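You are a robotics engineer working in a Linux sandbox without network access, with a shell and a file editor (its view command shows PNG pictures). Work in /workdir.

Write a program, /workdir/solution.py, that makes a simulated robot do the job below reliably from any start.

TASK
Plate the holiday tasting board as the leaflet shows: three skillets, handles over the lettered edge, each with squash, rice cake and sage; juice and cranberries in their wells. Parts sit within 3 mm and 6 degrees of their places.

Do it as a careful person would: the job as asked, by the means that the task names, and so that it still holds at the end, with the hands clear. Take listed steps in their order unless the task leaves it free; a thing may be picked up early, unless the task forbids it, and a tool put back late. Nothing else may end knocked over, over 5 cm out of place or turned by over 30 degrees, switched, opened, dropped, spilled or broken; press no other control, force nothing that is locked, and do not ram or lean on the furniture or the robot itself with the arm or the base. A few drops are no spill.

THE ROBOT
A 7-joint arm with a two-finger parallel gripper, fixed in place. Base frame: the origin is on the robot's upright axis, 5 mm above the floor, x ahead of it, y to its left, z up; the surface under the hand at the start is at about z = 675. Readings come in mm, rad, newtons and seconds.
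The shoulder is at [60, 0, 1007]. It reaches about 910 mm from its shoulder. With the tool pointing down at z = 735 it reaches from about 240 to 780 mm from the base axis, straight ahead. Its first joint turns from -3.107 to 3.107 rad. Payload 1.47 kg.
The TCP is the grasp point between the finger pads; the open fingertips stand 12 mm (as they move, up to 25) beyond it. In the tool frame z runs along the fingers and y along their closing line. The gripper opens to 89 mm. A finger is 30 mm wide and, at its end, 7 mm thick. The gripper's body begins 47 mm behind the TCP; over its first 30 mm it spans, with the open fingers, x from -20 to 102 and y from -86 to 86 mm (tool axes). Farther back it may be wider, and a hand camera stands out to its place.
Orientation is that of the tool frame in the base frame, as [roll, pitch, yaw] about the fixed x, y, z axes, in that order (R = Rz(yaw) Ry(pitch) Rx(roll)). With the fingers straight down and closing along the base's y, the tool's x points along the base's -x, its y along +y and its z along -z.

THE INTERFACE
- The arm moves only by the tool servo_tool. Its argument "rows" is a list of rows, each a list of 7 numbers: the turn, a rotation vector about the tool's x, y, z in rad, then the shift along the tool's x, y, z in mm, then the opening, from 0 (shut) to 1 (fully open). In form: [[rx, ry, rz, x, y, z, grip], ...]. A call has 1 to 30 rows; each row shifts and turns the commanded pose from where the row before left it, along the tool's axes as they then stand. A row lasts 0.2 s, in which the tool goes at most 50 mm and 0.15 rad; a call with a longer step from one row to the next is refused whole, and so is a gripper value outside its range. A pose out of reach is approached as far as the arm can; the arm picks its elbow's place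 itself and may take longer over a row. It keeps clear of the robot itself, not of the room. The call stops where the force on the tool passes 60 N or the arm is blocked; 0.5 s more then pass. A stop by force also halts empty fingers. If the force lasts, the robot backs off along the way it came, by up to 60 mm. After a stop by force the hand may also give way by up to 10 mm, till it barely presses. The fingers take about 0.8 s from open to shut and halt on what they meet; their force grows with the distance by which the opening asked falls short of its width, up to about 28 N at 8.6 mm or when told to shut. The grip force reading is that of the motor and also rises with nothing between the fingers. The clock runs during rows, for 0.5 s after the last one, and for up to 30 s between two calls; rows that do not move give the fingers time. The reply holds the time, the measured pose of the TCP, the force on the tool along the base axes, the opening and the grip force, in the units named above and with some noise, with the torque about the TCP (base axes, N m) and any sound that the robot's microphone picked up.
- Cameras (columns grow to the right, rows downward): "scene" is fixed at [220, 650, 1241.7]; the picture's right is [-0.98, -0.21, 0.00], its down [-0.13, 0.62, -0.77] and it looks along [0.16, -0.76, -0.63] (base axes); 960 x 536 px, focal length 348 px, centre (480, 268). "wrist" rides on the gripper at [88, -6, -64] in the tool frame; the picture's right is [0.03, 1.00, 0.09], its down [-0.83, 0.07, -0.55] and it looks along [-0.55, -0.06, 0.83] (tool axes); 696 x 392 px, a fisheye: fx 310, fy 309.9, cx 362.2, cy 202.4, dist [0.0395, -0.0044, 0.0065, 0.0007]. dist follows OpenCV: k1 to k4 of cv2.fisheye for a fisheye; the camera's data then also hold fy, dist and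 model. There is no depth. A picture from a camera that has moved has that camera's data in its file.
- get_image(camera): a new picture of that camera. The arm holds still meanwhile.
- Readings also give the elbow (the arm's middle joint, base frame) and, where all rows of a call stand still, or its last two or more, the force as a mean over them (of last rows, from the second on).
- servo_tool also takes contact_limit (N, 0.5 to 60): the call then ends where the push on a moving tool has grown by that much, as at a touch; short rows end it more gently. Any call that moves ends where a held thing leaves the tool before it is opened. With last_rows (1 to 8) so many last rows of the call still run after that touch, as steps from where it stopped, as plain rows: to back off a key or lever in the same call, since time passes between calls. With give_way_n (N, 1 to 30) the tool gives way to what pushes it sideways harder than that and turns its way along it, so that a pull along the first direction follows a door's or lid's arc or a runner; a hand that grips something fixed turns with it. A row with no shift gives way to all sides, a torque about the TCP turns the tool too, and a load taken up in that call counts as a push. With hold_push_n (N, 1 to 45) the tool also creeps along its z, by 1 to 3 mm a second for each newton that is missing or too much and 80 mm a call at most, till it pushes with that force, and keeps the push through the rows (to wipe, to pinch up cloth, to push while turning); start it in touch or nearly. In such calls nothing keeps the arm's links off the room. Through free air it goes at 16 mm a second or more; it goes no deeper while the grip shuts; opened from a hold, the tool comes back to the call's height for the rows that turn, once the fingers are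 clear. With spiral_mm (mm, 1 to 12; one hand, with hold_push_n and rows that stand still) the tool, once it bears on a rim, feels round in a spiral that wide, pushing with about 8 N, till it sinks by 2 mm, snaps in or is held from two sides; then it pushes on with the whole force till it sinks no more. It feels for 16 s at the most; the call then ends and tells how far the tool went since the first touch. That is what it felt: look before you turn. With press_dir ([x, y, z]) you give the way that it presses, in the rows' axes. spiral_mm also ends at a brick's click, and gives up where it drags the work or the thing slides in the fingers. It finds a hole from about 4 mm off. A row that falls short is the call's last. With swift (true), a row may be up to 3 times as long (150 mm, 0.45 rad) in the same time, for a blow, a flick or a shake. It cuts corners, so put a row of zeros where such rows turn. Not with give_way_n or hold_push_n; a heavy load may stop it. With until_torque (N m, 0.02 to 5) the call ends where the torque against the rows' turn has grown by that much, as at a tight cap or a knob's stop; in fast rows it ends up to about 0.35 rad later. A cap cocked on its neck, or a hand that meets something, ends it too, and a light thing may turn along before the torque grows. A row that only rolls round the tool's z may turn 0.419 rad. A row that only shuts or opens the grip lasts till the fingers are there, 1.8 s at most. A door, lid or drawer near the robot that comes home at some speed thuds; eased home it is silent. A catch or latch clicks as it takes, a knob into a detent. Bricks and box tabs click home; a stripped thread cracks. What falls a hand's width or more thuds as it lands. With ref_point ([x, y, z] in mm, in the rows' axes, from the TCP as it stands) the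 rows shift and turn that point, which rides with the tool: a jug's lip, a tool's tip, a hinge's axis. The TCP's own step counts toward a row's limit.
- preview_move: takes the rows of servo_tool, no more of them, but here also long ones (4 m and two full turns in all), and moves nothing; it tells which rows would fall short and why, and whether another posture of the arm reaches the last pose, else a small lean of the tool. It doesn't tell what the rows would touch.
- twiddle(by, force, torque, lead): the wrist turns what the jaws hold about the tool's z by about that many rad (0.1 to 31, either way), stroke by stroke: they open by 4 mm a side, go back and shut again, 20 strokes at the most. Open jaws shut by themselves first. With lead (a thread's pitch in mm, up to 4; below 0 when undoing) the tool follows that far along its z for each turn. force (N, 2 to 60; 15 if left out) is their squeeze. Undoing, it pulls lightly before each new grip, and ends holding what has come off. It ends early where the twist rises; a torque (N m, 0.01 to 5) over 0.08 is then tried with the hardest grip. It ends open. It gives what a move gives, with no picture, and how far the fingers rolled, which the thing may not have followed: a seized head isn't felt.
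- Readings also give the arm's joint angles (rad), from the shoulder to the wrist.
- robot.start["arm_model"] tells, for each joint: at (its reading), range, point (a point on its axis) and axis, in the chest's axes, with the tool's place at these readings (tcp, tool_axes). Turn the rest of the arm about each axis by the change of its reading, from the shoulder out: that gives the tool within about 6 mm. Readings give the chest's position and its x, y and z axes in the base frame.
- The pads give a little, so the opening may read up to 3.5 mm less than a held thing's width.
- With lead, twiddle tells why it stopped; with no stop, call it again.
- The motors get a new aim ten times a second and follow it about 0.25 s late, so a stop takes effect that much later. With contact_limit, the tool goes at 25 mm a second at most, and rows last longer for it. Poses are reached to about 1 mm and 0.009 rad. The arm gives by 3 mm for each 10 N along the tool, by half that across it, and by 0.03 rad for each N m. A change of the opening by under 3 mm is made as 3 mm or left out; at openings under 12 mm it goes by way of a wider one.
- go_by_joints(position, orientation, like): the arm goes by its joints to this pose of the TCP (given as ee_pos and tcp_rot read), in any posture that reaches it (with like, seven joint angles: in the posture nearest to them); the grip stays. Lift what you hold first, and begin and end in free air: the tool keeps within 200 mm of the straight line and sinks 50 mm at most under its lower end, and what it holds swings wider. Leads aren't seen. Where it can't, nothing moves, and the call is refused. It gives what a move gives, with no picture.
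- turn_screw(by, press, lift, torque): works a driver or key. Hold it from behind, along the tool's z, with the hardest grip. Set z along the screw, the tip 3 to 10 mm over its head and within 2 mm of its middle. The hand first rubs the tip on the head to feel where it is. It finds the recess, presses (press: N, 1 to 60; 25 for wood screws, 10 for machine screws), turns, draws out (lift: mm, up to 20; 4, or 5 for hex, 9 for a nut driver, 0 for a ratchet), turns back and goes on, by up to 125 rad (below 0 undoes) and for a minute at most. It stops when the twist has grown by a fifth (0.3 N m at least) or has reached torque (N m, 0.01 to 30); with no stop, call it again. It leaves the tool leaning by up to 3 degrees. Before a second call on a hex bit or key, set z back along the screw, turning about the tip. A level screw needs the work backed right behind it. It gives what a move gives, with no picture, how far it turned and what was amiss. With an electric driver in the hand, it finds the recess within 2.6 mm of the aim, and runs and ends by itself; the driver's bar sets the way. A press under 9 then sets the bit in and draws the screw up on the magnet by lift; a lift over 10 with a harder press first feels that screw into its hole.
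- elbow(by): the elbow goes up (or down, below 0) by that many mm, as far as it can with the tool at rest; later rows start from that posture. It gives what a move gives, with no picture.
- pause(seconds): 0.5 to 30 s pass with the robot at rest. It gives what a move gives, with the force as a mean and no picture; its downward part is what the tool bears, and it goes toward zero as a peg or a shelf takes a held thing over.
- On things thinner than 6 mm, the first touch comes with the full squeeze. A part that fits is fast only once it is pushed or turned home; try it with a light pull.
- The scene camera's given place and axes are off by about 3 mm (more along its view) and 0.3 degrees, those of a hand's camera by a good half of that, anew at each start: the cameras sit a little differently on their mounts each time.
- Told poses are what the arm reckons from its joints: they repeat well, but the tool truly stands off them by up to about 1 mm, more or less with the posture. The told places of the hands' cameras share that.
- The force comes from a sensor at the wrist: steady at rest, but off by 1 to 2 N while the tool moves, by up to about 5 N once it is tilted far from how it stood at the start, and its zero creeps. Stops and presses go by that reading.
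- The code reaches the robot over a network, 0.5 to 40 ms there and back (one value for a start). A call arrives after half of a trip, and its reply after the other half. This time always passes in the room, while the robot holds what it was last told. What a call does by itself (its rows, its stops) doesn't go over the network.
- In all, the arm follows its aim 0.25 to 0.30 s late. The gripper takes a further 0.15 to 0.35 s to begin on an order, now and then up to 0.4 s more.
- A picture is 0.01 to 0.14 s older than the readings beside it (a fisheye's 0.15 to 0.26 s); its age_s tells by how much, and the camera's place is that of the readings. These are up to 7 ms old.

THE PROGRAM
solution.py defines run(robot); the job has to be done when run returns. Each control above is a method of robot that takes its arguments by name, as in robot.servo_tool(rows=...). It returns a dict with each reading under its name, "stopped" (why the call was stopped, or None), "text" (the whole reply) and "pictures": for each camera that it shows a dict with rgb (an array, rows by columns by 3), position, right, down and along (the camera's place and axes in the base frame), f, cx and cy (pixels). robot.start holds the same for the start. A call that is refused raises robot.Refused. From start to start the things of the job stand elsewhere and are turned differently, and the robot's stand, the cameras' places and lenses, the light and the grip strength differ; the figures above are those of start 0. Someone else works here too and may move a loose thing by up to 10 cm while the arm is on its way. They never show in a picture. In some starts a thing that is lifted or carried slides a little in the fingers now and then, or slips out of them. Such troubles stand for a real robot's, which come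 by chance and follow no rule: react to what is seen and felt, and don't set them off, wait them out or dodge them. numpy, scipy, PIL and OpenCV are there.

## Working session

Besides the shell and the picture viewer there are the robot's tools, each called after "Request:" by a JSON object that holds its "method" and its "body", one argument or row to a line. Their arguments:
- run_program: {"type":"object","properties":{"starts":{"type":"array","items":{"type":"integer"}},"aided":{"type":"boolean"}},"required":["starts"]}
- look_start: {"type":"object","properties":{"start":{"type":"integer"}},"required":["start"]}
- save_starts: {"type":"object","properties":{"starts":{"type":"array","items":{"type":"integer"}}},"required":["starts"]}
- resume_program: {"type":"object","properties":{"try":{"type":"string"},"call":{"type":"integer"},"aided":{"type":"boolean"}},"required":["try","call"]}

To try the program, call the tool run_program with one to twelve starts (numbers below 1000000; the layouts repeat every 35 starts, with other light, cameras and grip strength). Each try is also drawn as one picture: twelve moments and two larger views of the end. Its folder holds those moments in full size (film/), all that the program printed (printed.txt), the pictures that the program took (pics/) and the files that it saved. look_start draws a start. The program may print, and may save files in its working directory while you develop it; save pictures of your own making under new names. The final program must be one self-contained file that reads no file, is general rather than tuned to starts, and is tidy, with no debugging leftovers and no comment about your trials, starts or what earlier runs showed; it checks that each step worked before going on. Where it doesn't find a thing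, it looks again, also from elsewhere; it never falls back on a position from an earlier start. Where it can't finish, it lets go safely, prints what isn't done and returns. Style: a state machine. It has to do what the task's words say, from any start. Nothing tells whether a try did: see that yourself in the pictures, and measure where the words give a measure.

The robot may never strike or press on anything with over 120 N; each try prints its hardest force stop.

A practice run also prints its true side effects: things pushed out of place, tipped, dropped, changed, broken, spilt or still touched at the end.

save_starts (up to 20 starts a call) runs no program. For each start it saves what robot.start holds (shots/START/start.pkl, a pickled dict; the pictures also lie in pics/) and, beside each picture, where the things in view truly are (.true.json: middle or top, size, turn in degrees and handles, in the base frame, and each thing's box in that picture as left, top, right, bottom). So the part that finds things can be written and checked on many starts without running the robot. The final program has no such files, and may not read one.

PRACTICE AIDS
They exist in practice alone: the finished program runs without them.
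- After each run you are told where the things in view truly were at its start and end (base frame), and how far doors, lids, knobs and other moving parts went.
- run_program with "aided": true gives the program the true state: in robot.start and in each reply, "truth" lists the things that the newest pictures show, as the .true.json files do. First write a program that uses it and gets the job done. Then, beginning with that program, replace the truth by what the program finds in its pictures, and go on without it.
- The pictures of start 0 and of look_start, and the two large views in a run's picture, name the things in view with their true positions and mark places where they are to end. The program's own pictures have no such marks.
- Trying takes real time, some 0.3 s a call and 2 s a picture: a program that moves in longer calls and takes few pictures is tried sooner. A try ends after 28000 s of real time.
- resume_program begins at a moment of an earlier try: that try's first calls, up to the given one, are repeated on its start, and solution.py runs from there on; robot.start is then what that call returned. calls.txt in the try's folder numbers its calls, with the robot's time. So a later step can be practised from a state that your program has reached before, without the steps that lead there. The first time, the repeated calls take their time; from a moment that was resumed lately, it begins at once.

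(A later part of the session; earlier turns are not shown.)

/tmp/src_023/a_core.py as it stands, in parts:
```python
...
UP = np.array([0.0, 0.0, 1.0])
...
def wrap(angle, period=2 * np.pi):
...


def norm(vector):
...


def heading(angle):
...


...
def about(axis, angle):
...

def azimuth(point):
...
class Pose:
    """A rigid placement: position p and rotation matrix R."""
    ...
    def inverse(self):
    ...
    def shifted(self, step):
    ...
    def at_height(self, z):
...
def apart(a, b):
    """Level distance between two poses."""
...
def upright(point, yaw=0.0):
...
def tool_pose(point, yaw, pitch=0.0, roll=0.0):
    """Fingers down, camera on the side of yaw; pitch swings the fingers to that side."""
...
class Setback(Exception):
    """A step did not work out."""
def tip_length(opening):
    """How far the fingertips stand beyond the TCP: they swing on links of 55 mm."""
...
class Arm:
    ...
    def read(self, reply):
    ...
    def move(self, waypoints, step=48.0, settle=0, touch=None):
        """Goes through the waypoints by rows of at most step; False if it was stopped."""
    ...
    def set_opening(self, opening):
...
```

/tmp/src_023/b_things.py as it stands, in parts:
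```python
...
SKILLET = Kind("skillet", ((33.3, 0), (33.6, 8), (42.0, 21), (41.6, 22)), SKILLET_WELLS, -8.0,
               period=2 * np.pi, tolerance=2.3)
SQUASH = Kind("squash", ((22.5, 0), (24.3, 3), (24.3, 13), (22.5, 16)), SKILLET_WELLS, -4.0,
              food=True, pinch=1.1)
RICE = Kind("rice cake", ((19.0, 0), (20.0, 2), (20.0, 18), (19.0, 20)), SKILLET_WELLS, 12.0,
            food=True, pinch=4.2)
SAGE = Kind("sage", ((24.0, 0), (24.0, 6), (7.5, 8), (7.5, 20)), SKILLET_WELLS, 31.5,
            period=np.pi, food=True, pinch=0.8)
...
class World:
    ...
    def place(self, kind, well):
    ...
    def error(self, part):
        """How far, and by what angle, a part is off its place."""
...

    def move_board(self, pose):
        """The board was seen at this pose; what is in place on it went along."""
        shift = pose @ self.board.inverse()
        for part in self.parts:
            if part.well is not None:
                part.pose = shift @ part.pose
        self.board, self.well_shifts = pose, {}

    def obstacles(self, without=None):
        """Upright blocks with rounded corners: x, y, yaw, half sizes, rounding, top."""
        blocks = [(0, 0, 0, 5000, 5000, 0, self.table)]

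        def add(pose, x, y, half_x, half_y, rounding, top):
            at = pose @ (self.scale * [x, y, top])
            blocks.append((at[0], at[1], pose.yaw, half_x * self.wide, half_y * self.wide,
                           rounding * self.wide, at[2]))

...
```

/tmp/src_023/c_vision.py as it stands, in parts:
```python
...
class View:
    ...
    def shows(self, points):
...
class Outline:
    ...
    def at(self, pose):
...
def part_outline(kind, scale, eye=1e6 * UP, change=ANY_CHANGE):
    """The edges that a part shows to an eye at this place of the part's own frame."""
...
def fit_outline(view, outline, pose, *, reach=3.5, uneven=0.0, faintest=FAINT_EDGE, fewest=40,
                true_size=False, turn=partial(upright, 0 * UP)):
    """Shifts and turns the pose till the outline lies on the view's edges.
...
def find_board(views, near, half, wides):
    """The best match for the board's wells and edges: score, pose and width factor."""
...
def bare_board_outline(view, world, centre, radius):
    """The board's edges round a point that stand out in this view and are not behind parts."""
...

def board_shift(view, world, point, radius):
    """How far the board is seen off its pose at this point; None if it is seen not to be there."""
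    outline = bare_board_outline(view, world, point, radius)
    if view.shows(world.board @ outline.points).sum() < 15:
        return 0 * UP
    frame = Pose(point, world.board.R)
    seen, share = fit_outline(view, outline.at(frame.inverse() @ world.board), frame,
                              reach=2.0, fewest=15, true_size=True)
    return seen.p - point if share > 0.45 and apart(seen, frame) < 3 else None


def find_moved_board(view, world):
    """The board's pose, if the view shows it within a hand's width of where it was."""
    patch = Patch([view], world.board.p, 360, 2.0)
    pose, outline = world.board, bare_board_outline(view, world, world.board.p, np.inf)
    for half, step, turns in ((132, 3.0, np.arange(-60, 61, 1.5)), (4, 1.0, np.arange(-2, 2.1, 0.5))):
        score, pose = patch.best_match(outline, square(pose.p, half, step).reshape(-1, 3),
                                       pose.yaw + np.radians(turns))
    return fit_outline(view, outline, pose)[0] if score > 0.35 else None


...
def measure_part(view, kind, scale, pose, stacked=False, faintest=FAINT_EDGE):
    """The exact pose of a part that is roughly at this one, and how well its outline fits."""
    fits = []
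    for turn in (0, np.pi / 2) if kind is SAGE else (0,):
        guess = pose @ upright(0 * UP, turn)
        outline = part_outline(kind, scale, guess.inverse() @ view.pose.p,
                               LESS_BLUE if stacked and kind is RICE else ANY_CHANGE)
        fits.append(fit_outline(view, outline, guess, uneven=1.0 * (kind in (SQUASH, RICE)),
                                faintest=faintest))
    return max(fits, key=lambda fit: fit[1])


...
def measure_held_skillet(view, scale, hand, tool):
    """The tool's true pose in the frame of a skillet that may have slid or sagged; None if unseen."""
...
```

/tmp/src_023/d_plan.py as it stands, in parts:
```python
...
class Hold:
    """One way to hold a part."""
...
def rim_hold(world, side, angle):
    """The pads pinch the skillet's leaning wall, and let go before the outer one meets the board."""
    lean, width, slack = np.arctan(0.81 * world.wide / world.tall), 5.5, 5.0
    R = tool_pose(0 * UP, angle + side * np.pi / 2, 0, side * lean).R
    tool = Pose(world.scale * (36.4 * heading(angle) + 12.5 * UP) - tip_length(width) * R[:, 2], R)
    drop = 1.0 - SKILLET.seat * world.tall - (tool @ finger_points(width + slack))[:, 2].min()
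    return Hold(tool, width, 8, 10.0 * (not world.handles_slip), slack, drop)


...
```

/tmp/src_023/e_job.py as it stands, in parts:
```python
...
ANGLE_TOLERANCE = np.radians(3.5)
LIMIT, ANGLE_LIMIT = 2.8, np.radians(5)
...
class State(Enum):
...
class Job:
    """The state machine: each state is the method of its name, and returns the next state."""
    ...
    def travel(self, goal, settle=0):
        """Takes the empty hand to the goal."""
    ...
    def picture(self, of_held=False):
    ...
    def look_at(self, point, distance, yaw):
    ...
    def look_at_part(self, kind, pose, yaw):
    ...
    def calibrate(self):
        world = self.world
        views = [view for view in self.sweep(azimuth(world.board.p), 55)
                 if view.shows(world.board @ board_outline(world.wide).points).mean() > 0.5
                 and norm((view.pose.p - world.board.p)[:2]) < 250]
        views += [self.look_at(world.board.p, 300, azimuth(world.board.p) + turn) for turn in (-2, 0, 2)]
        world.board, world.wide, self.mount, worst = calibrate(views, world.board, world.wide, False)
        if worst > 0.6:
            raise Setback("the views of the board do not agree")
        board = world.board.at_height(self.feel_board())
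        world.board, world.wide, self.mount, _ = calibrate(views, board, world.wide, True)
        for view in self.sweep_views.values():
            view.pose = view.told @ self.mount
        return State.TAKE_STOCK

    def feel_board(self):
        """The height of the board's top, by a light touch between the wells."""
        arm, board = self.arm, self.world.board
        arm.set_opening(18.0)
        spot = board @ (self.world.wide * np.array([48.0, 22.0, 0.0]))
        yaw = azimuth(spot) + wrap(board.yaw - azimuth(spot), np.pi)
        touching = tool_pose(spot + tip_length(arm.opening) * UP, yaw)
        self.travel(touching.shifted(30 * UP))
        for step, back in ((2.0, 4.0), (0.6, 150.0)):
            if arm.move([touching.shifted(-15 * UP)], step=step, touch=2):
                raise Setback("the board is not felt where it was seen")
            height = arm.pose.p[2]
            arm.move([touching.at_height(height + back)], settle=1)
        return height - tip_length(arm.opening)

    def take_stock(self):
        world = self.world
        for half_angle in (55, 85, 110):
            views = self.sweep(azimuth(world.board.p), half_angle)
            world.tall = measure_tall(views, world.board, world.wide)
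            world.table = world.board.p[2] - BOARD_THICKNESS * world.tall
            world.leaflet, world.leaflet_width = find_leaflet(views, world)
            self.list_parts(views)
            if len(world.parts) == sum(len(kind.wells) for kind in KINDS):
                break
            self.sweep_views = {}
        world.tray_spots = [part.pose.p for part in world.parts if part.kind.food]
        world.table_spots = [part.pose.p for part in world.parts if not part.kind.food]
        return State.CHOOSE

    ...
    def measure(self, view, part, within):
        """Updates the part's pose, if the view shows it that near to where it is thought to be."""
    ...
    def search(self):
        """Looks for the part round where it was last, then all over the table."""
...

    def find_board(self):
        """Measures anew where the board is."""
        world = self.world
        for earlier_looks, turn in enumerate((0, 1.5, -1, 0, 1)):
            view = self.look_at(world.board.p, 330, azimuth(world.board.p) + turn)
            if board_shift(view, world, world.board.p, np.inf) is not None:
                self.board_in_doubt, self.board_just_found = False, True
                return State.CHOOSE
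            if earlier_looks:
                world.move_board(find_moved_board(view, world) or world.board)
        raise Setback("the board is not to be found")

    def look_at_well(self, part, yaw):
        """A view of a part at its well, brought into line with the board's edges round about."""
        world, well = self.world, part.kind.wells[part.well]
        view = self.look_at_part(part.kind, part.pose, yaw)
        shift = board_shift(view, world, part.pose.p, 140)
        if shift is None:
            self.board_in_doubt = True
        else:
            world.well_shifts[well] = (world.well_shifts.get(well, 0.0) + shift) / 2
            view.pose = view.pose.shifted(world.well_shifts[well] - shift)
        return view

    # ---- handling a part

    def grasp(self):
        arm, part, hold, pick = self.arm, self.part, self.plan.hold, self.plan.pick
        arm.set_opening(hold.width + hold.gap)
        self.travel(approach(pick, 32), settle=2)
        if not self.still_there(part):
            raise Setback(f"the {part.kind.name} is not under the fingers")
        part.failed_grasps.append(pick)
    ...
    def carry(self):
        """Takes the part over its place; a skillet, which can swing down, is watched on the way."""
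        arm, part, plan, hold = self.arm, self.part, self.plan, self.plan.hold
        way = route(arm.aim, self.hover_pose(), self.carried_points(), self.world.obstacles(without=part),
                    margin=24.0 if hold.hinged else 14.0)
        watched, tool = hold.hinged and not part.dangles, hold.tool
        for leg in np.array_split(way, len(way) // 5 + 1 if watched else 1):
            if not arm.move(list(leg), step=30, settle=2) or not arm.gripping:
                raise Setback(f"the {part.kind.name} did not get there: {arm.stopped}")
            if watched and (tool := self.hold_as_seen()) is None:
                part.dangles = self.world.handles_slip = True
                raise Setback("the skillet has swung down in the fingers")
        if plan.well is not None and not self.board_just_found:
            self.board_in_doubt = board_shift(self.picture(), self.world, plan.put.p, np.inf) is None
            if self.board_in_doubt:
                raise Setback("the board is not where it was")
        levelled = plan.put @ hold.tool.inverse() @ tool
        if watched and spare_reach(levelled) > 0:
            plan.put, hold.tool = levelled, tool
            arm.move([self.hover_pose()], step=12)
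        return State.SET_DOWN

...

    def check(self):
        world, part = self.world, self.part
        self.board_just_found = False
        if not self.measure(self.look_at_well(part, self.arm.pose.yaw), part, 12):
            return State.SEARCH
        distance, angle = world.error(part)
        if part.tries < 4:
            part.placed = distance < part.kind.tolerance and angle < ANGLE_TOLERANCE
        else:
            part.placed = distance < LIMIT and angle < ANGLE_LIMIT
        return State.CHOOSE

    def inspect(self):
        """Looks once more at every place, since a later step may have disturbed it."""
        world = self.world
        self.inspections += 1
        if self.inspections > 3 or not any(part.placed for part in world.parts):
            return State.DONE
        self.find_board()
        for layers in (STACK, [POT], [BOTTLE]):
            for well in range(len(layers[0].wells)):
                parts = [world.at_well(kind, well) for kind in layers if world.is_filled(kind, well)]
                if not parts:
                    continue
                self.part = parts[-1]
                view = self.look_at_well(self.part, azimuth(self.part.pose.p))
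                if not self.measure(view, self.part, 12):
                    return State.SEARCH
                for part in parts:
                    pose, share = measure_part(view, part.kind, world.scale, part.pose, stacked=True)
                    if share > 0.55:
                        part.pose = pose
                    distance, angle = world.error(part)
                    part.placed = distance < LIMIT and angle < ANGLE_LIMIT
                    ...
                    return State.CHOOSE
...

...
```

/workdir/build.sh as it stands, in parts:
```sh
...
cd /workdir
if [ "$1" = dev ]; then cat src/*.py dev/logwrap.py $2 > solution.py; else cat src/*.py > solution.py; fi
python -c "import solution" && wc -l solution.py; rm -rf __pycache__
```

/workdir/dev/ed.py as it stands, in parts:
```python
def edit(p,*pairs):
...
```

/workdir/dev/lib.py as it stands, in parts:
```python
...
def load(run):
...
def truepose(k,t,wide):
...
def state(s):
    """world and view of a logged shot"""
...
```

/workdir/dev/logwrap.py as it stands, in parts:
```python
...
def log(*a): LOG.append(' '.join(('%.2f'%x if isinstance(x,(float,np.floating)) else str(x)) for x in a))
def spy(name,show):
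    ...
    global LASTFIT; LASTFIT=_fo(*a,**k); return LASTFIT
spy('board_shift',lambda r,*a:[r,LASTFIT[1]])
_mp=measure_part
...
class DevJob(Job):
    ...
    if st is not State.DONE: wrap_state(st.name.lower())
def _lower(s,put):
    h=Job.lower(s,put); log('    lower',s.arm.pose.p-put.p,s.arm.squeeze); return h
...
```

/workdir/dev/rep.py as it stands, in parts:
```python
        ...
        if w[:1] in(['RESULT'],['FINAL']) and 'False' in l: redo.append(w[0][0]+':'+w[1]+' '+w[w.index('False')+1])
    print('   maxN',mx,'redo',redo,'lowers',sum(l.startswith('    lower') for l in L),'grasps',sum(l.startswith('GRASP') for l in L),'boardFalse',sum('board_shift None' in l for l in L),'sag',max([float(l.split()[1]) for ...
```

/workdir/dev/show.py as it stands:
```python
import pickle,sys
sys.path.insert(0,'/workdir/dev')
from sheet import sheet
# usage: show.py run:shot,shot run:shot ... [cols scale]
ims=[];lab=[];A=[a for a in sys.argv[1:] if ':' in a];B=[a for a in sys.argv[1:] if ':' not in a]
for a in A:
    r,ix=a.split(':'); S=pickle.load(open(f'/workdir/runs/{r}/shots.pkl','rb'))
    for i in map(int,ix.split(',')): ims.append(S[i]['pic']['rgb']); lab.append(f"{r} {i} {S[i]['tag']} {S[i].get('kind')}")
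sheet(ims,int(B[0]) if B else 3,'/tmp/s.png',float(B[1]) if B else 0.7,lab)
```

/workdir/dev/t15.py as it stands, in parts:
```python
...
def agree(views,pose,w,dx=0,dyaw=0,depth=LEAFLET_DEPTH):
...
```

```bash
cd /workdir/dev && cat > t20.py <<'E'
import glob,re,numpy as np
np.set_printoptions(precision=1,suppress=True,linewidth=220)
for d in sorted(glob.glob('../runs/02[123]_*')):
    st='';H=[];C=[]
    try: L=open(d+'/log.txt').read().split('\n')
    except: continue
    for l in L:
        if l[:1].isupper(): st=l.split()[0]
        if st=='INSPECT': break
        m=re.search(r'board_shift \[(.*)\] ',l)
        if m:
            v=np.array(m.group(1).split(),float)[:2]
            if st=='CHECK': C.append(v)
            if st=='CARRY': H.append(v)
    if len(C)<16: continue
    C=np.array(C);H=np.array(H)
    print(d[8:],len(C),'check mean',C.mean(0),'sd',C.std(0),'max %.1f'%np.linalg.norm(C,axis=1).max(),'wells',*[C[i:12:3].mean(0) for i in range(3)],'| hover',H.mean(0),H.std(0),'max %.1f'%np.linalg.norm(H,axis=1).max())
E
python t20.py; python show.py 023_start4:18,023_start17:19,023_start17:21,023_start13:17 2 1
```

```text
021_start0 16 check mean [-0.1 -0. ] sd [0.3 0.5] max 0.9 wells [-0.1 -0.5] [-0.1  0. ] [ 0.1 -0.1] | hover [-0.  -0.2] [0.5 0.7] max 1.4
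021_start1 17 check mean [-0.1 -0.2] sd [0.4 0.6] max 1.0 wells [ 0.1 -0.6] [ 0.1 -0.6] [-0.3 -0.1] | hover [-0.1 -0.2] [0.9 0.4] max 1.6
021_start10 16 check mean [-0.3  0. ] sd [0.2 0.3] max 0.7 wells [-0.3  0.2] [-0.4  0. ] [-0.3  0.1] | hover [-0.4 -0.2] [0.3 0.4] max 1.2
021_start11 16 check mean [-0.2 -0.1] sd [0.4 0.3] max 1.0 wells [-0.3 -0.1] [-0.5 -0.1] [-0.5 -0.3] | hover [-0.1 -0.3] [0.3 0.2] max 0.8
021_start19 16 check mean [-0. -0.] sd [0.3 0.2] max 0.8 wells [-0.2  0.2] [ 0.  -0.3] [-0.2  0.1] | hover [ 0.4 -0.1] [0.3 0.2] max 0.7
021_start21 18 check mean [-0.1 -0.1] sd [0.3 0.2] max 0.6 wells [-0.2 -0.2] [-0.2 -0.1] [0.1 0.1] | hover [ 0.1 -0.3] [0.4 0.4] max 1.2
021_start24 17 check mean [-0.   0.4] sd [0.4 0.3] max 1.0 wells [0.2 0.3] [-0.1  0.4] [0.1 0.5] | hover [ 0.3 -0. ] [0.7 0.6] max 1.8
021_start6 16 check mean [ 0.2 -0.4] sd [0.4 0.3] max 0.9 wells [ 0.6 -0.1] [ 0.1 -0.6] [ 0.1 -0.8] | hover [ 0.1 -0.2] [0.6 0.6] max 1.7
021_start8 20 check mean [-0.5 -0.4] sd [0.4 0.5] max 1.6 wells [-0.4 -0.5] [-0.6 -0.8] [-0.8 -0.5] | hover [-0.4 -0.6] [0.5 0.6] max 1.9
022_start12 16 check mean [-0.  -0.2] sd [0.2 0.1] max 0.6 wells [-0.1 -0.2] [ 0.1 -0.4] [-0.2 -0.2] | hover [ 0.  -0.3] [0.3 0.3] max 1.1
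022_start15 16 check mean [ 0.2 -0.3] sd [0.3 0.4] max 1.0 wells [ 0.2 -0.5] [ 0.3 -0.1] [ 0.5 -0.4] | hover [ 0.3 -0.5] [0.4 0.6] max 1.4
022_start17 16 check mean [ 0.  -0.1] sd [0.4 0.2] max 1.4 wells [-0.2 -0.2] [-0.1 -0.3] [-0.2 -0. ] | hover [-0.1 -0.3] [0.4 0.4] max 1.3
022_start2 16 check mean [-0.1 -0.1] sd [0.2 0.3] max 0.7 wells [0.1 0. ] [-0.1 -0. ] [-0.3  0.2] | hover [-0.  -0.2] [0.4 0.3] max 1.1
022_start20 17 check mean [-0.5 -0.4] sd [0.3 0.4] max 1.6 wells [-0.7 -0.6] [-0.5 -0.2] [-0.4 -0.3] | hover [-0.5 -0.3] [0.4 0.6] max 1.7
022_start23 16 check mean [-0.1 -0. ] sd [0.3 0.5] max 1.0 wells [-0.2  0.1] [ 0.  -0.1] [ 0.  -0.1] | hover [-0.1  0. ] [0.6 0.6] max 1.5
022_start24 16 check mean [-0.2  0.4] sd [0.4 0.4] max 1.3 wells [-0.   0.4] [-0.3  0.6] [0.2 0.5] | hover [0.1 0.1] [0.8 0.7] max 2.1
022_start4 16 check mean [-0.3  0.1] sd [0.3 0.4] max 1.0 wells [-0.5 -0.1] [-0.3  0.1] [-0.2  0.3] | hover [-0.2 -0.2] [0.6 0.5] max 1.9
023_start13 16 check mean [-0.2  0.1] sd [0.4 0.3] max 1.0 wells [-0.5  0.3] [-0.2  0. ] [-0.3 -0.2] | hover [-0.1 -0.1] [0.2 0.4] max 0.8
023_start17 16 check mean [ 0.  -0.9] sd [0.5 0.3] max 1.9 wells [-0.2 -1. ] [-0.2 -0.9] [-0.1 -1. ] | hover [ 0.1 -1. ] [0.3 0.3] max 1.7
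023_start18 17 check mean [0.6 0.2] sd [0.6 1.6] max 2.9 wells [0.2 1.4] [0.3 0.8] [ 0.7 -0. ] | hover [0.2 0.1] [0.8 1.4] max 3.0
023_start4 17 check mean [-0.7 -0. ] sd [0.3 0.5] max 1.5 wells [-0.6 -0. ] [-1.1 -0.2] [-0.7 -0.1] | hover [-0.6 -0.5] [0.5 0.7] max 2.1
023_start9 16 check mean [-0.1 -0.3] sd [0.2 0.3] max 1.0 wells [-0.1 -0.3] [-0.1 -0.6] [-0.2 -0.1] | hover [-0.1 -0.4] [0.6 0.5] max 1.8Traceback (most recent call last):
  File "/workdir/dev/show.py", line 7, in <module>
    r,ix=a.split(':'); S=pickle.load(open(f'/workdir/runs/{r}/shots.pkl','rb'))
    ^^^^
ValueError: too many values to unpack (expected 2)
```

```bash
cd /workdir/dev && cat show.py | head -12; python show.py 023_start4:18 023_start17:19,21 023_start13:17 2 1
```

```text
import pickle,sys
sys.path.insert(0,'/workdir/dev')
from sheet import sheet
# usage: show.py run:shot,shot run:shot ... [cols scale]
ims=[];lab=[];A=[a for a in sys.argv[1:] if ':' in a];B=[a for a in sys.argv[1:] if ':' not in a]
for a in A:
    r,ix=a.split(':'); S=pickle.load(open(f'/workdir/runs/{r}/shots.pkl','rb'))
    for i in map(int,ix.split(',')): ims.append(S[i]['pic']['rgb']); lab.append(f"{r} {i} {S[i]['tag']} {S[i].get('kind')}")
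sheet(ims,int(B[0]) if B else 3,'/tmp/s.png',float(B[1]) if B else 0.7,lab)
```

View /tmp/s.png

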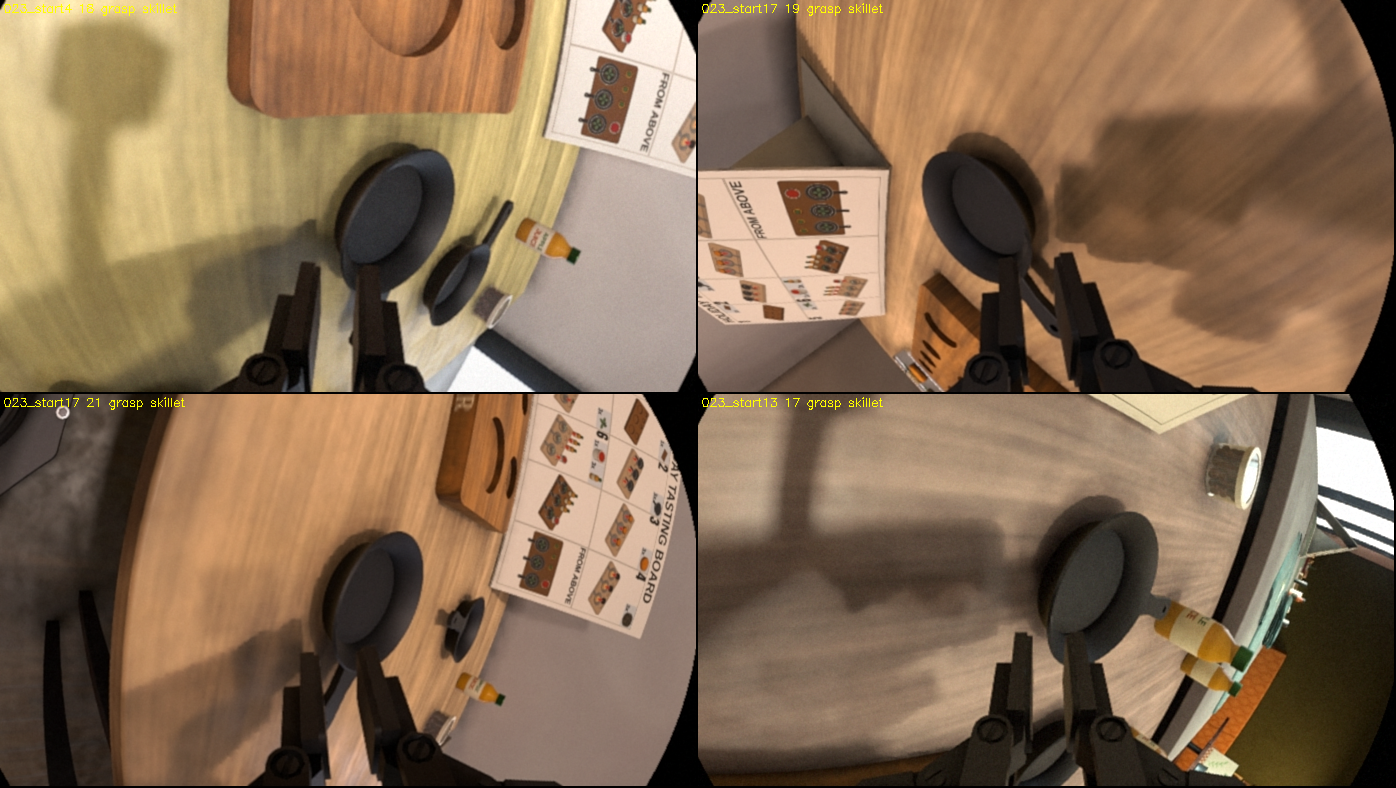

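```bash
cd /workdir/dev && cat > t21.py <<'E'
from lib import *
import os
for d in sorted(glob.glob('../runs/'+sys.argv[1]+'*')):
    run=os.path.basename(d); S=load(run); bias=None
    for i,s in enumerate(S):
        if s['kind']!='skillet' or not s['truth']: continue
        W,v=state(s); part=W.parts[s['part']]
        def near(p):
            t=min([t for t in s['truth'] if 'skillet' in t['name']],key=lambda t:apart(truepose(SKILLET,t,W.wide),p)); return t,truepose(SKILLET,t,W.wide)
        if s['tag']=='grasp' and not s['hold']: bias=(near(part.pose)[1].p-part.pose.p)*[1,1,0]
        if s['tag']=='carry' and s['hold'] and s['opening']<10:
            tool=Pose(*s['hold']); hand=Pose(s['p'],s['R']); P=hand@tool.inverse(); t,T=near(P)
            u=(hand.p-P.p)*[1,1,0]; u/=norm(u); w=np.cross(UP,u); e=T.p-P.p-bias
            seen=measure_held_skillet(v,W.scale,hand,tool)
            Q=seen and hand@seen.inverse()
            print(run,i,'wide %.2f tall %.2f'%(W.wide,W.tall),'angle %4.0f'%np.degrees(np.arctan2(tool.p[1],tool.p[0])),'radial %.1f tang %.1f'%(e@u,e@w),'tilt',t['tilt'],'zc %.1f'%(t['centre'][2]-P.p[2]-11*W.tall),'| seen',Q and ('%.1f %.1f tilt %.1f'%((Q.p-P.p)@u,(Q.p-P.p)@w,np.degrees(Q.tilt))))
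E
python t21.py 023
```

```text
023_start13 18 wide 1.14 tall 1.12 angle  119 radial 2.5 tang -0.4 tilt 3 zc -3.5 | seen 2.2 0.7 tilt 3.7
023_start13 22 wide 1.14 tall 1.12 angle   30 radial 1.2 tang 0.4 tilt 3 zc -4.4 | seen 8.8 -0.3 tilt 2.1
023_start13 26 wide 1.14 tall 1.12 angle   30 radial 3.0 tang -1.0 tilt 3 zc -3.8 | seen None
023_start17 25 wide 0.95 tall 0.92 angle   75 radial 3.0 tang 0.7 tilt 3 zc -4.5 | seen 3.0 1.0 tilt 3.9
023_start17 28 wide 0.95 tall 0.92 angle  -45 radial 2.4 tang -0.3 tilt 4 zc -3.0 | seen 1.5 -1.6 tilt 7.0
023_start17 31 wide 0.95 tall 0.92 angle  -15 radial 2.6 tang -0.3 tilt 2 zc -1.3 | seen 1.0 -1.4 tilt 4.5
023_start18 25 wide 0.97 tall 1.00 angle  165 radial 5.6 tang -2.3 tilt 6 zc -6.3 | seen 2.9 -4.2 tilt 7.9
023_start18 47 wide 0.97 tall 1.00 angle   89 radial 4.8 tang -1.9 tilt 6 zc -5.1 | seen None
023_start4 21 wide 0.99 tall 0.97 angle  104 radial 3.9 tang 0.2 tilt 9 zc -11.6 | seen 4.4 -0.7 tilt 10.8
023_start4 31 wide 0.99 tall 0.97 angle   -0 radial 1.4 tang 0.7 tilt 4 zc -3.7 | seen None
023_start4 34 wide 0.99 tall 0.97 angle  -44 radial 0.6 tang -0.5 tilt 4 zc -3.6 | seen 1.2 -1.0 tilt 6.6
```

```bash
cd /workdir/dev && cat > t22.py <<'E'
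from lib import *
import os
rng=np.random.default_rng(0)
for d in sorted(glob.glob('../runs/'+sys.argv[1]+'*')):
    run=os.path.basename(d); S=load(run); bias=None
    for i,s in enumerate(S):
        if s['kind']!='skillet' or not s['truth'] or s['tag']!='grasp' or s['hold'] or s['opening']>20: continue
        W,v=state(s); part=W.parts[s['part']]; out=[]
        for un,fa in ((0,0.12),(0,0.06),(1,0.12),(1,0.08),(2,0.08)):
            def f(P):
                o=part_outline(SKILLET,W.scale,P.inverse()@v.pose.p); p,sh=fit_outline(v,o,P,uneven=un,faintest=fa); return sh,apart(p,P)
            fake=max(f(part.pose.shifted(r*heading(a)))[0] for r in (15,40,90) for a in (0.,2.,4.))
            out.append('%.2f %.1f (%.2f)'%(*f(part.pose),fake))
        print(run,i,' | '.join(out))
E
python t22.py 023
```

```text
023_start13 17 0.48 2.0 (0.22) | 0.50 2.0 (0.31) | 0.71 1.8 (0.39) | 0.69 1.8 (0.36) | 0.78 1.6 (0.54)
023_start13 21 0.52 2.7 (0.21) | 0.64 1.4 (0.26) | 0.69 2.8 (0.35) | 0.61 1.5 (0.42) | 0.91 1.1 (0.47)
023_start13 25 0.54 2.4 (0.55) | 0.52 0.8 (0.35) | 0.66 1.8 (0.30) | 0.69 1.0 (0.38) | 0.65 0.5 (0.41)
023_start17 19 0.34 3.0 (0.23) | 0.71 2.8 (0.25) | 0.53 1.8 (0.29) | 0.53 1.7 (0.29) | 0.78 0.5 (0.31)
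023_start17 21 0.17 2.3 (0.18) | 0.19 2.4 (0.35) | 0.53 1.5 (0.27) | 0.56 0.7 (0.29) | 0.76 0.2 (0.39)
023_start17 24 0.56 1.3 (0.28) | 0.56 2.6 (0.27) | 0.61 2.0 (0.38) | 0.61 2.1 (0.43) | 0.66 1.0 (0.51)
023_start18 16 0.74 1.0 (0.22) | 0.77 0.9 (0.39) | 0.81 1.4 (0.40) | 0.84 1.4 (0.55) | 0.96 3.1 (0.62)
023_start18 18 0.83 1.4 (0.28) | 0.84 1.4 (0.34) | 0.84 1.0 (0.53) | 0.90 1.2 (0.51) | 0.93 0.7 (0.45)
023_start18 20 0.67 2.9 (0.25) | 0.71 2.9 (0.36) | 0.78 3.1 (0.34) | 0.82 2.9 (0.41) | 0.80 2.2 (0.52)
023_start18 22 0.73 2.3 (0.24) | 0.74 2.3 (0.33) | 0.82 2.4 (0.32) | 0.83 2.3 (0.39) | 0.91 2.0 (0.46)
023_start18 24 0.64 2.7 (0.36) | 0.60 1.1 (0.28) | 0.69 2.9 (0.45) | 0.74 2.4 (0.38) | 0.82 2.2 (0.47)
023_start18 28 0.75 0.9 (0.43) | 0.81 0.9 (0.49) | 0.84 0.7 (0.56) | 0.91 0.7 (0.64) | 0.84 1.9 (0.65)
023_start18 32 0.35 2.2 (0.23) | 0.35 2.2 (0.40) | 0.39 2.6 (0.29) | 0.41 2.9 (0.38) | 0.44 3.0 (0.43)
023_start18 44 0.47 0.7 (0.28) | 0.52 0.6 (0.36) | 0.65 1.0 (0.45) | 0.65 1.0 (0.46) | 0.85 2.0 (0.49)
023_start18 46 0.56 0.8 (0.35) | 0.73 0.8 (0.40) | 0.71 0.8 (0.44) | 0.84 0.8 (0.51) | 0.80 1.2 (0.57)
023_start18 50 0.68 3.5 (0.23) | 0.71 3.5 (0.35) | 0.73 3.4 (0.38) | 0.73 3.1 (0.38) | 0.81 2.6 (0.46)
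023_start18 52 0.49 1.5 (0.31) | 0.53 1.5 (0.32) | 0.71 2.1 (0.34) | 0.72 2.1 (0.40) | 0.90 3.0 (0.56)
023_start18 54 0.63 0.3 (0.26) | 0.69 0.4 (0.33) | 0.68 0.4 (0.34) | 0.79 0.3 (0.35) | 0.79 0.7 (0.42)
023_start4 18 0.24 2.2 (0.30) | 0.29 2.2 (0.31) | 0.55 1.5 (0.55) | 0.71 2.1 (0.48) | 0.94 1.5 (0.84)
023_start4 20 0.52 1.1 (0.24) | 0.49 1.3 (0.22) | 0.75 1.5 (0.35) | 0.75 1.5 (0.46) | 0.77 1.5 (0.49)
023_start4 30 0.43 0.3 (0.24) | 0.43 0.3 (0.32) | 0.53 1.2 (0.33) | 0.53 1.2 (0.30) | 0.96 3.2 (0.47)
```

```bash
cd /workdir/dev && cat > /tmp/e1.py <<'E'
import sys; sys.path.insert(0,'/workdir/dev')
from ed import edit
edit('src/d_plan.py',
 ("world.scale * (36.4 * heading(angle) + 12.5 * UP)","world.scale * (32.0 * heading(angle) + 12.5 * UP)"),
 ("return Hold(tool, width, 8, 10.0","return Hold(tool, width, 9, 10.0"))
edit('src/c_vision.py',
 ('''    fits = []
    for turn in (0, np.pi / 2) if kind is SAGE else (0,):''','''    fits, slanting = [], apart(view.pose, pose) > 0.9 * (view.pose.p - pose.p)[2]
    for turn in (0, np.pi / 2) if kind is SAGE else (0,):'''),
 ('''uneven=1.0 * (kind in (SQUASH, RICE)),''','''uneven=1.0 * (slanting or kind in (SQUASH, RICE)),'''))
edit('src/b_things.py',
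 (('    def move_board(self, pose):','    def obstacles('),'''    def move_board(self, pose, well_shifts):
        """Takes in a new sight of the board; what has been set down on it goes along."""
        offsets = {part: self.place(part.kind, part.well).inverse() @ part.pose
                   for part in self.parts if part.well is not None}
        self.board, self.well_shifts = pose, well_shifts
        for part, offset in offsets.items():
            part.pose = self.place(part.kind, part.well) @ offset

'''))
E
python /tmp/e1.py; cat > /tmp/t.py <<'E'
import sys; sys.path.insert(0,'/workdir/dev')
from lib import *
import os
R={}
for d in sorted(glob.glob('../runs/023*')):
    for s in load(os.path.basename(d)):
        if s['tag'] in('grasp','look','check') and not s['hold']:
            P=Pose(*s['world']['parts'][s['part']][1]); c=np.array(s['pic']['position'])
            R.setdefault((s['tag'],s['kind'],s['opening']<20),[]).append(norm((c-P.p)[:2])/(c-P.p)[2])
for k,v in R.items(): print(k,'%.2f %.2f'%(min(v),max(v)))
E
python /tmp/t.py
```

```text
('look', 'skillet', False) 0.04 0.28
('grasp', 'skillet', False) 0.12 0.27
('grasp', 'skillet', True) 1.25 1.47
('check', 'skillet', False) 0.04 0.13
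('look', 'squash', False) 0.02 0.06
('grasp', 'squash', False) 0.39 0.71
('check', 'squash', False) 0.02 0.06
('look', 'rice cake', False) 0.02 0.22
('grasp', 'rice cake', False) 0.52 0.71
('check', 'rice cake', False) 0.02 0.22
('look', 'sage', False) 0.02 0.06
('grasp', 'sage', False) 0.33 0.70
('check', 'sage', False) 0.02 0.07
('look', 'cranberry pot', False) 0.02 0.10
('grasp', 'cranberry pot', False) 0.08 0.61
('check', 'cranberry pot', False) 0.02 0.05
('look', 'juice bottle', False) 0.02 0.19
('grasp', 'juice bottle', False) 0.21 0.49
('check', 'juice bottle', False) 0.02 0.05
```

```bash
cd /workdir/dev && cat > /tmp/e1.py <<'E'
import sys; sys.path.insert(0,'/workdir/dev')
from ed import edit
edit('src/c_vision.py',
 ("apart(view.pose, pose) > 0.9 * (view.pose.p - pose.p)[2]","apart(view.pose, pose) > (view.pose.p - pose.p)[2]"),
 (('def board_shift(','def find_moved_board('),'''def measure_board(view, world, point, radius):
    """The board's pose by its edges round this point; None if it is seen not to be there."""
    outline = bare_board_outline(view, world, point, radius)
    if view.shows(world.board @ outline.points).sum() < 15:
        return world.board
    frame = Pose(point, world.board.R)
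    from_frame = frame.inverse() @ world.board
    seen, share = fit_outline(view, outline.at(from_frame), frame, reach=2.0, fewest=15, true_size=True)
    return seen @ from_frame if share > 0.45 and apart(seen, frame) < 3 else None


'''))
edit('src/e_job.py',
 (('        board = world.board.at_height(self.feel_board())','        world.board, world.wide, self.mount, _'),
  '''        between_wells = world.board @ (world.wide * np.array([48.0, 22.0, 0.0]))
        height = self.feel_height(between_wells, 30)
        if height is None:
            raise Setback("the board is not felt where it was seen")
        board = world.board.at_height(height)
'''),
 (('    def feel_board(self):','    def take_stock('),'''    def feel_height(self, spot, margin):
        """The height of a surface near this spot, by a light touch; None if nothing is felt."""
        arm = self.arm
        arm.set_opening(18.0)
        yaw = azimuth(spot) + wrap(self.world.board.yaw - azimuth(spot), np.pi)
        touching = tool_pose(spot + tip_length(arm.opening) * UP, yaw)
        self.travel(touching.shifted(margin * UP), settle=1)
        for step, back in ((1.5, 3.0), (0.6, 60.0)):
            touched = not arm.move([touching.shifted(-margin / 2 * UP)], step=step, touch=2)
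            height = arm.pose.p[2]
            arm.move([touching.at_height(height + back)], settle=1)
        return height - tip_length(arm.opening) if touched else None

'''),
 (('    def find_board(self):','    # ---- handling a part'),'''    def find_board(self):
        """Measures anew where the board is: the mean of three views in a row that agree."""
        world, agreeing = self.world, 0
        for earlier_looks, turn in enumerate((-2, 0, 2, 1, -1, -2, 0, 2)):
            view = self.look_at(world.board.p, 330, azimuth(world.board.p) + turn)
            seen = measure_board(view, world, world.board.p, np.inf)
            agreeing = 0 if seen is None else agreeing + 1
            if agreeing:
                step = world.board.inverse() @ seen
                world.move_board(world.board @ upright(step.p / agreeing, step.yaw / agreeing), {})
            elif earlier_looks:
                world.move_board(find_moved_board(view, world) or world.board, {})
            if agreeing == 3:
                self.board_in_doubt, self.board_just_found = False, True
                return State.CHOOSE
        raise Setback("the board is not to be found")

    def look_at_well(self, part, yaw):
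        """A view of a part at its well, brought into line with the board's edges round about."""
        world, well = self.world, part.kind.wells[part.well]
        for board_found_anew in (False, True):
            view = self.look_at_part(part.kind, part.pose, yaw)
            seen = measure_board(view, world, part.pose.p, 140)
            known = world.well_shifts.get(well, 0.0)
            change = (seen or world.board) @ world.board.inverse() @ part.pose.p - part.pose.p - known
            if board_found_anew or seen is not None and norm(change) < 1.6:
                world.move_board(world.board, {**world.well_shifts, well: known + change / 2})
                view.pose = view.pose.shifted(-change / 2)
                return view
            self.find_board()

'''),
 ("board_shift(self.picture(), self.world, plan.put.p, np.inf)","measure_board(self.picture(), self.world, plan.put.p, np.inf)"),
 (('    def check(self):','    def inspect('),'''    def check(self):
        """Measures how the part sits; a touch on a skillet's floor tells whether it is right down."""
        world, part = self.world, self.part
        seated = True
        if part.kind is SKILLET:
            floor = world.place(SQUASH, part.well).p
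            seated = abs((self.feel_height(floor, 30) or np.inf) - floor[2]) < 2
        seen = self.measure(self.look_at_well(part, self.arm.pose.yaw), part, 12)
        self.board_just_found = False
        if not seen:
            return State.SEARCH
        distance, angle = world.error(part)
        if part.tries < 4:
            part.placed = seated and distance < part.kind.tolerance and angle < ANGLE_TOLERANCE
        else:
            part.placed = seated and distance < LIMIT and angle < ANGLE_LIMIT
        return State.CHOOSE

'''))
edit('dev/logwrap.py',
 ("spy('board_shift',lambda r,*a:[r,LASTFIT[1]])","spy('measure_board',lambda r,*a:[r and r@a[1].board.inverse()@a[2]-a[2],LASTFIT[1]])"),
 ("def _lower(s,put):","""def _fh(s,spot,m):
    h=Job.feel_height(s,spot,m); log('    felt',h and h-spot[2]); return h
DevJob.feel_height=_fh
def _lower(s,put):"""))
edit('dev/rep.py',("'board_shift None'","'measure_board None'"),("'sag',max(","'felt',[l.split()[1] for l in L if l.startswith('    felt')][1:],'sag',max("))
E
python /tmp/e1.py; sed -i 's/board_shift/measure_board/' t20.py; cd ..; ./build.sh dev
```

```text
1920 solution.py
```

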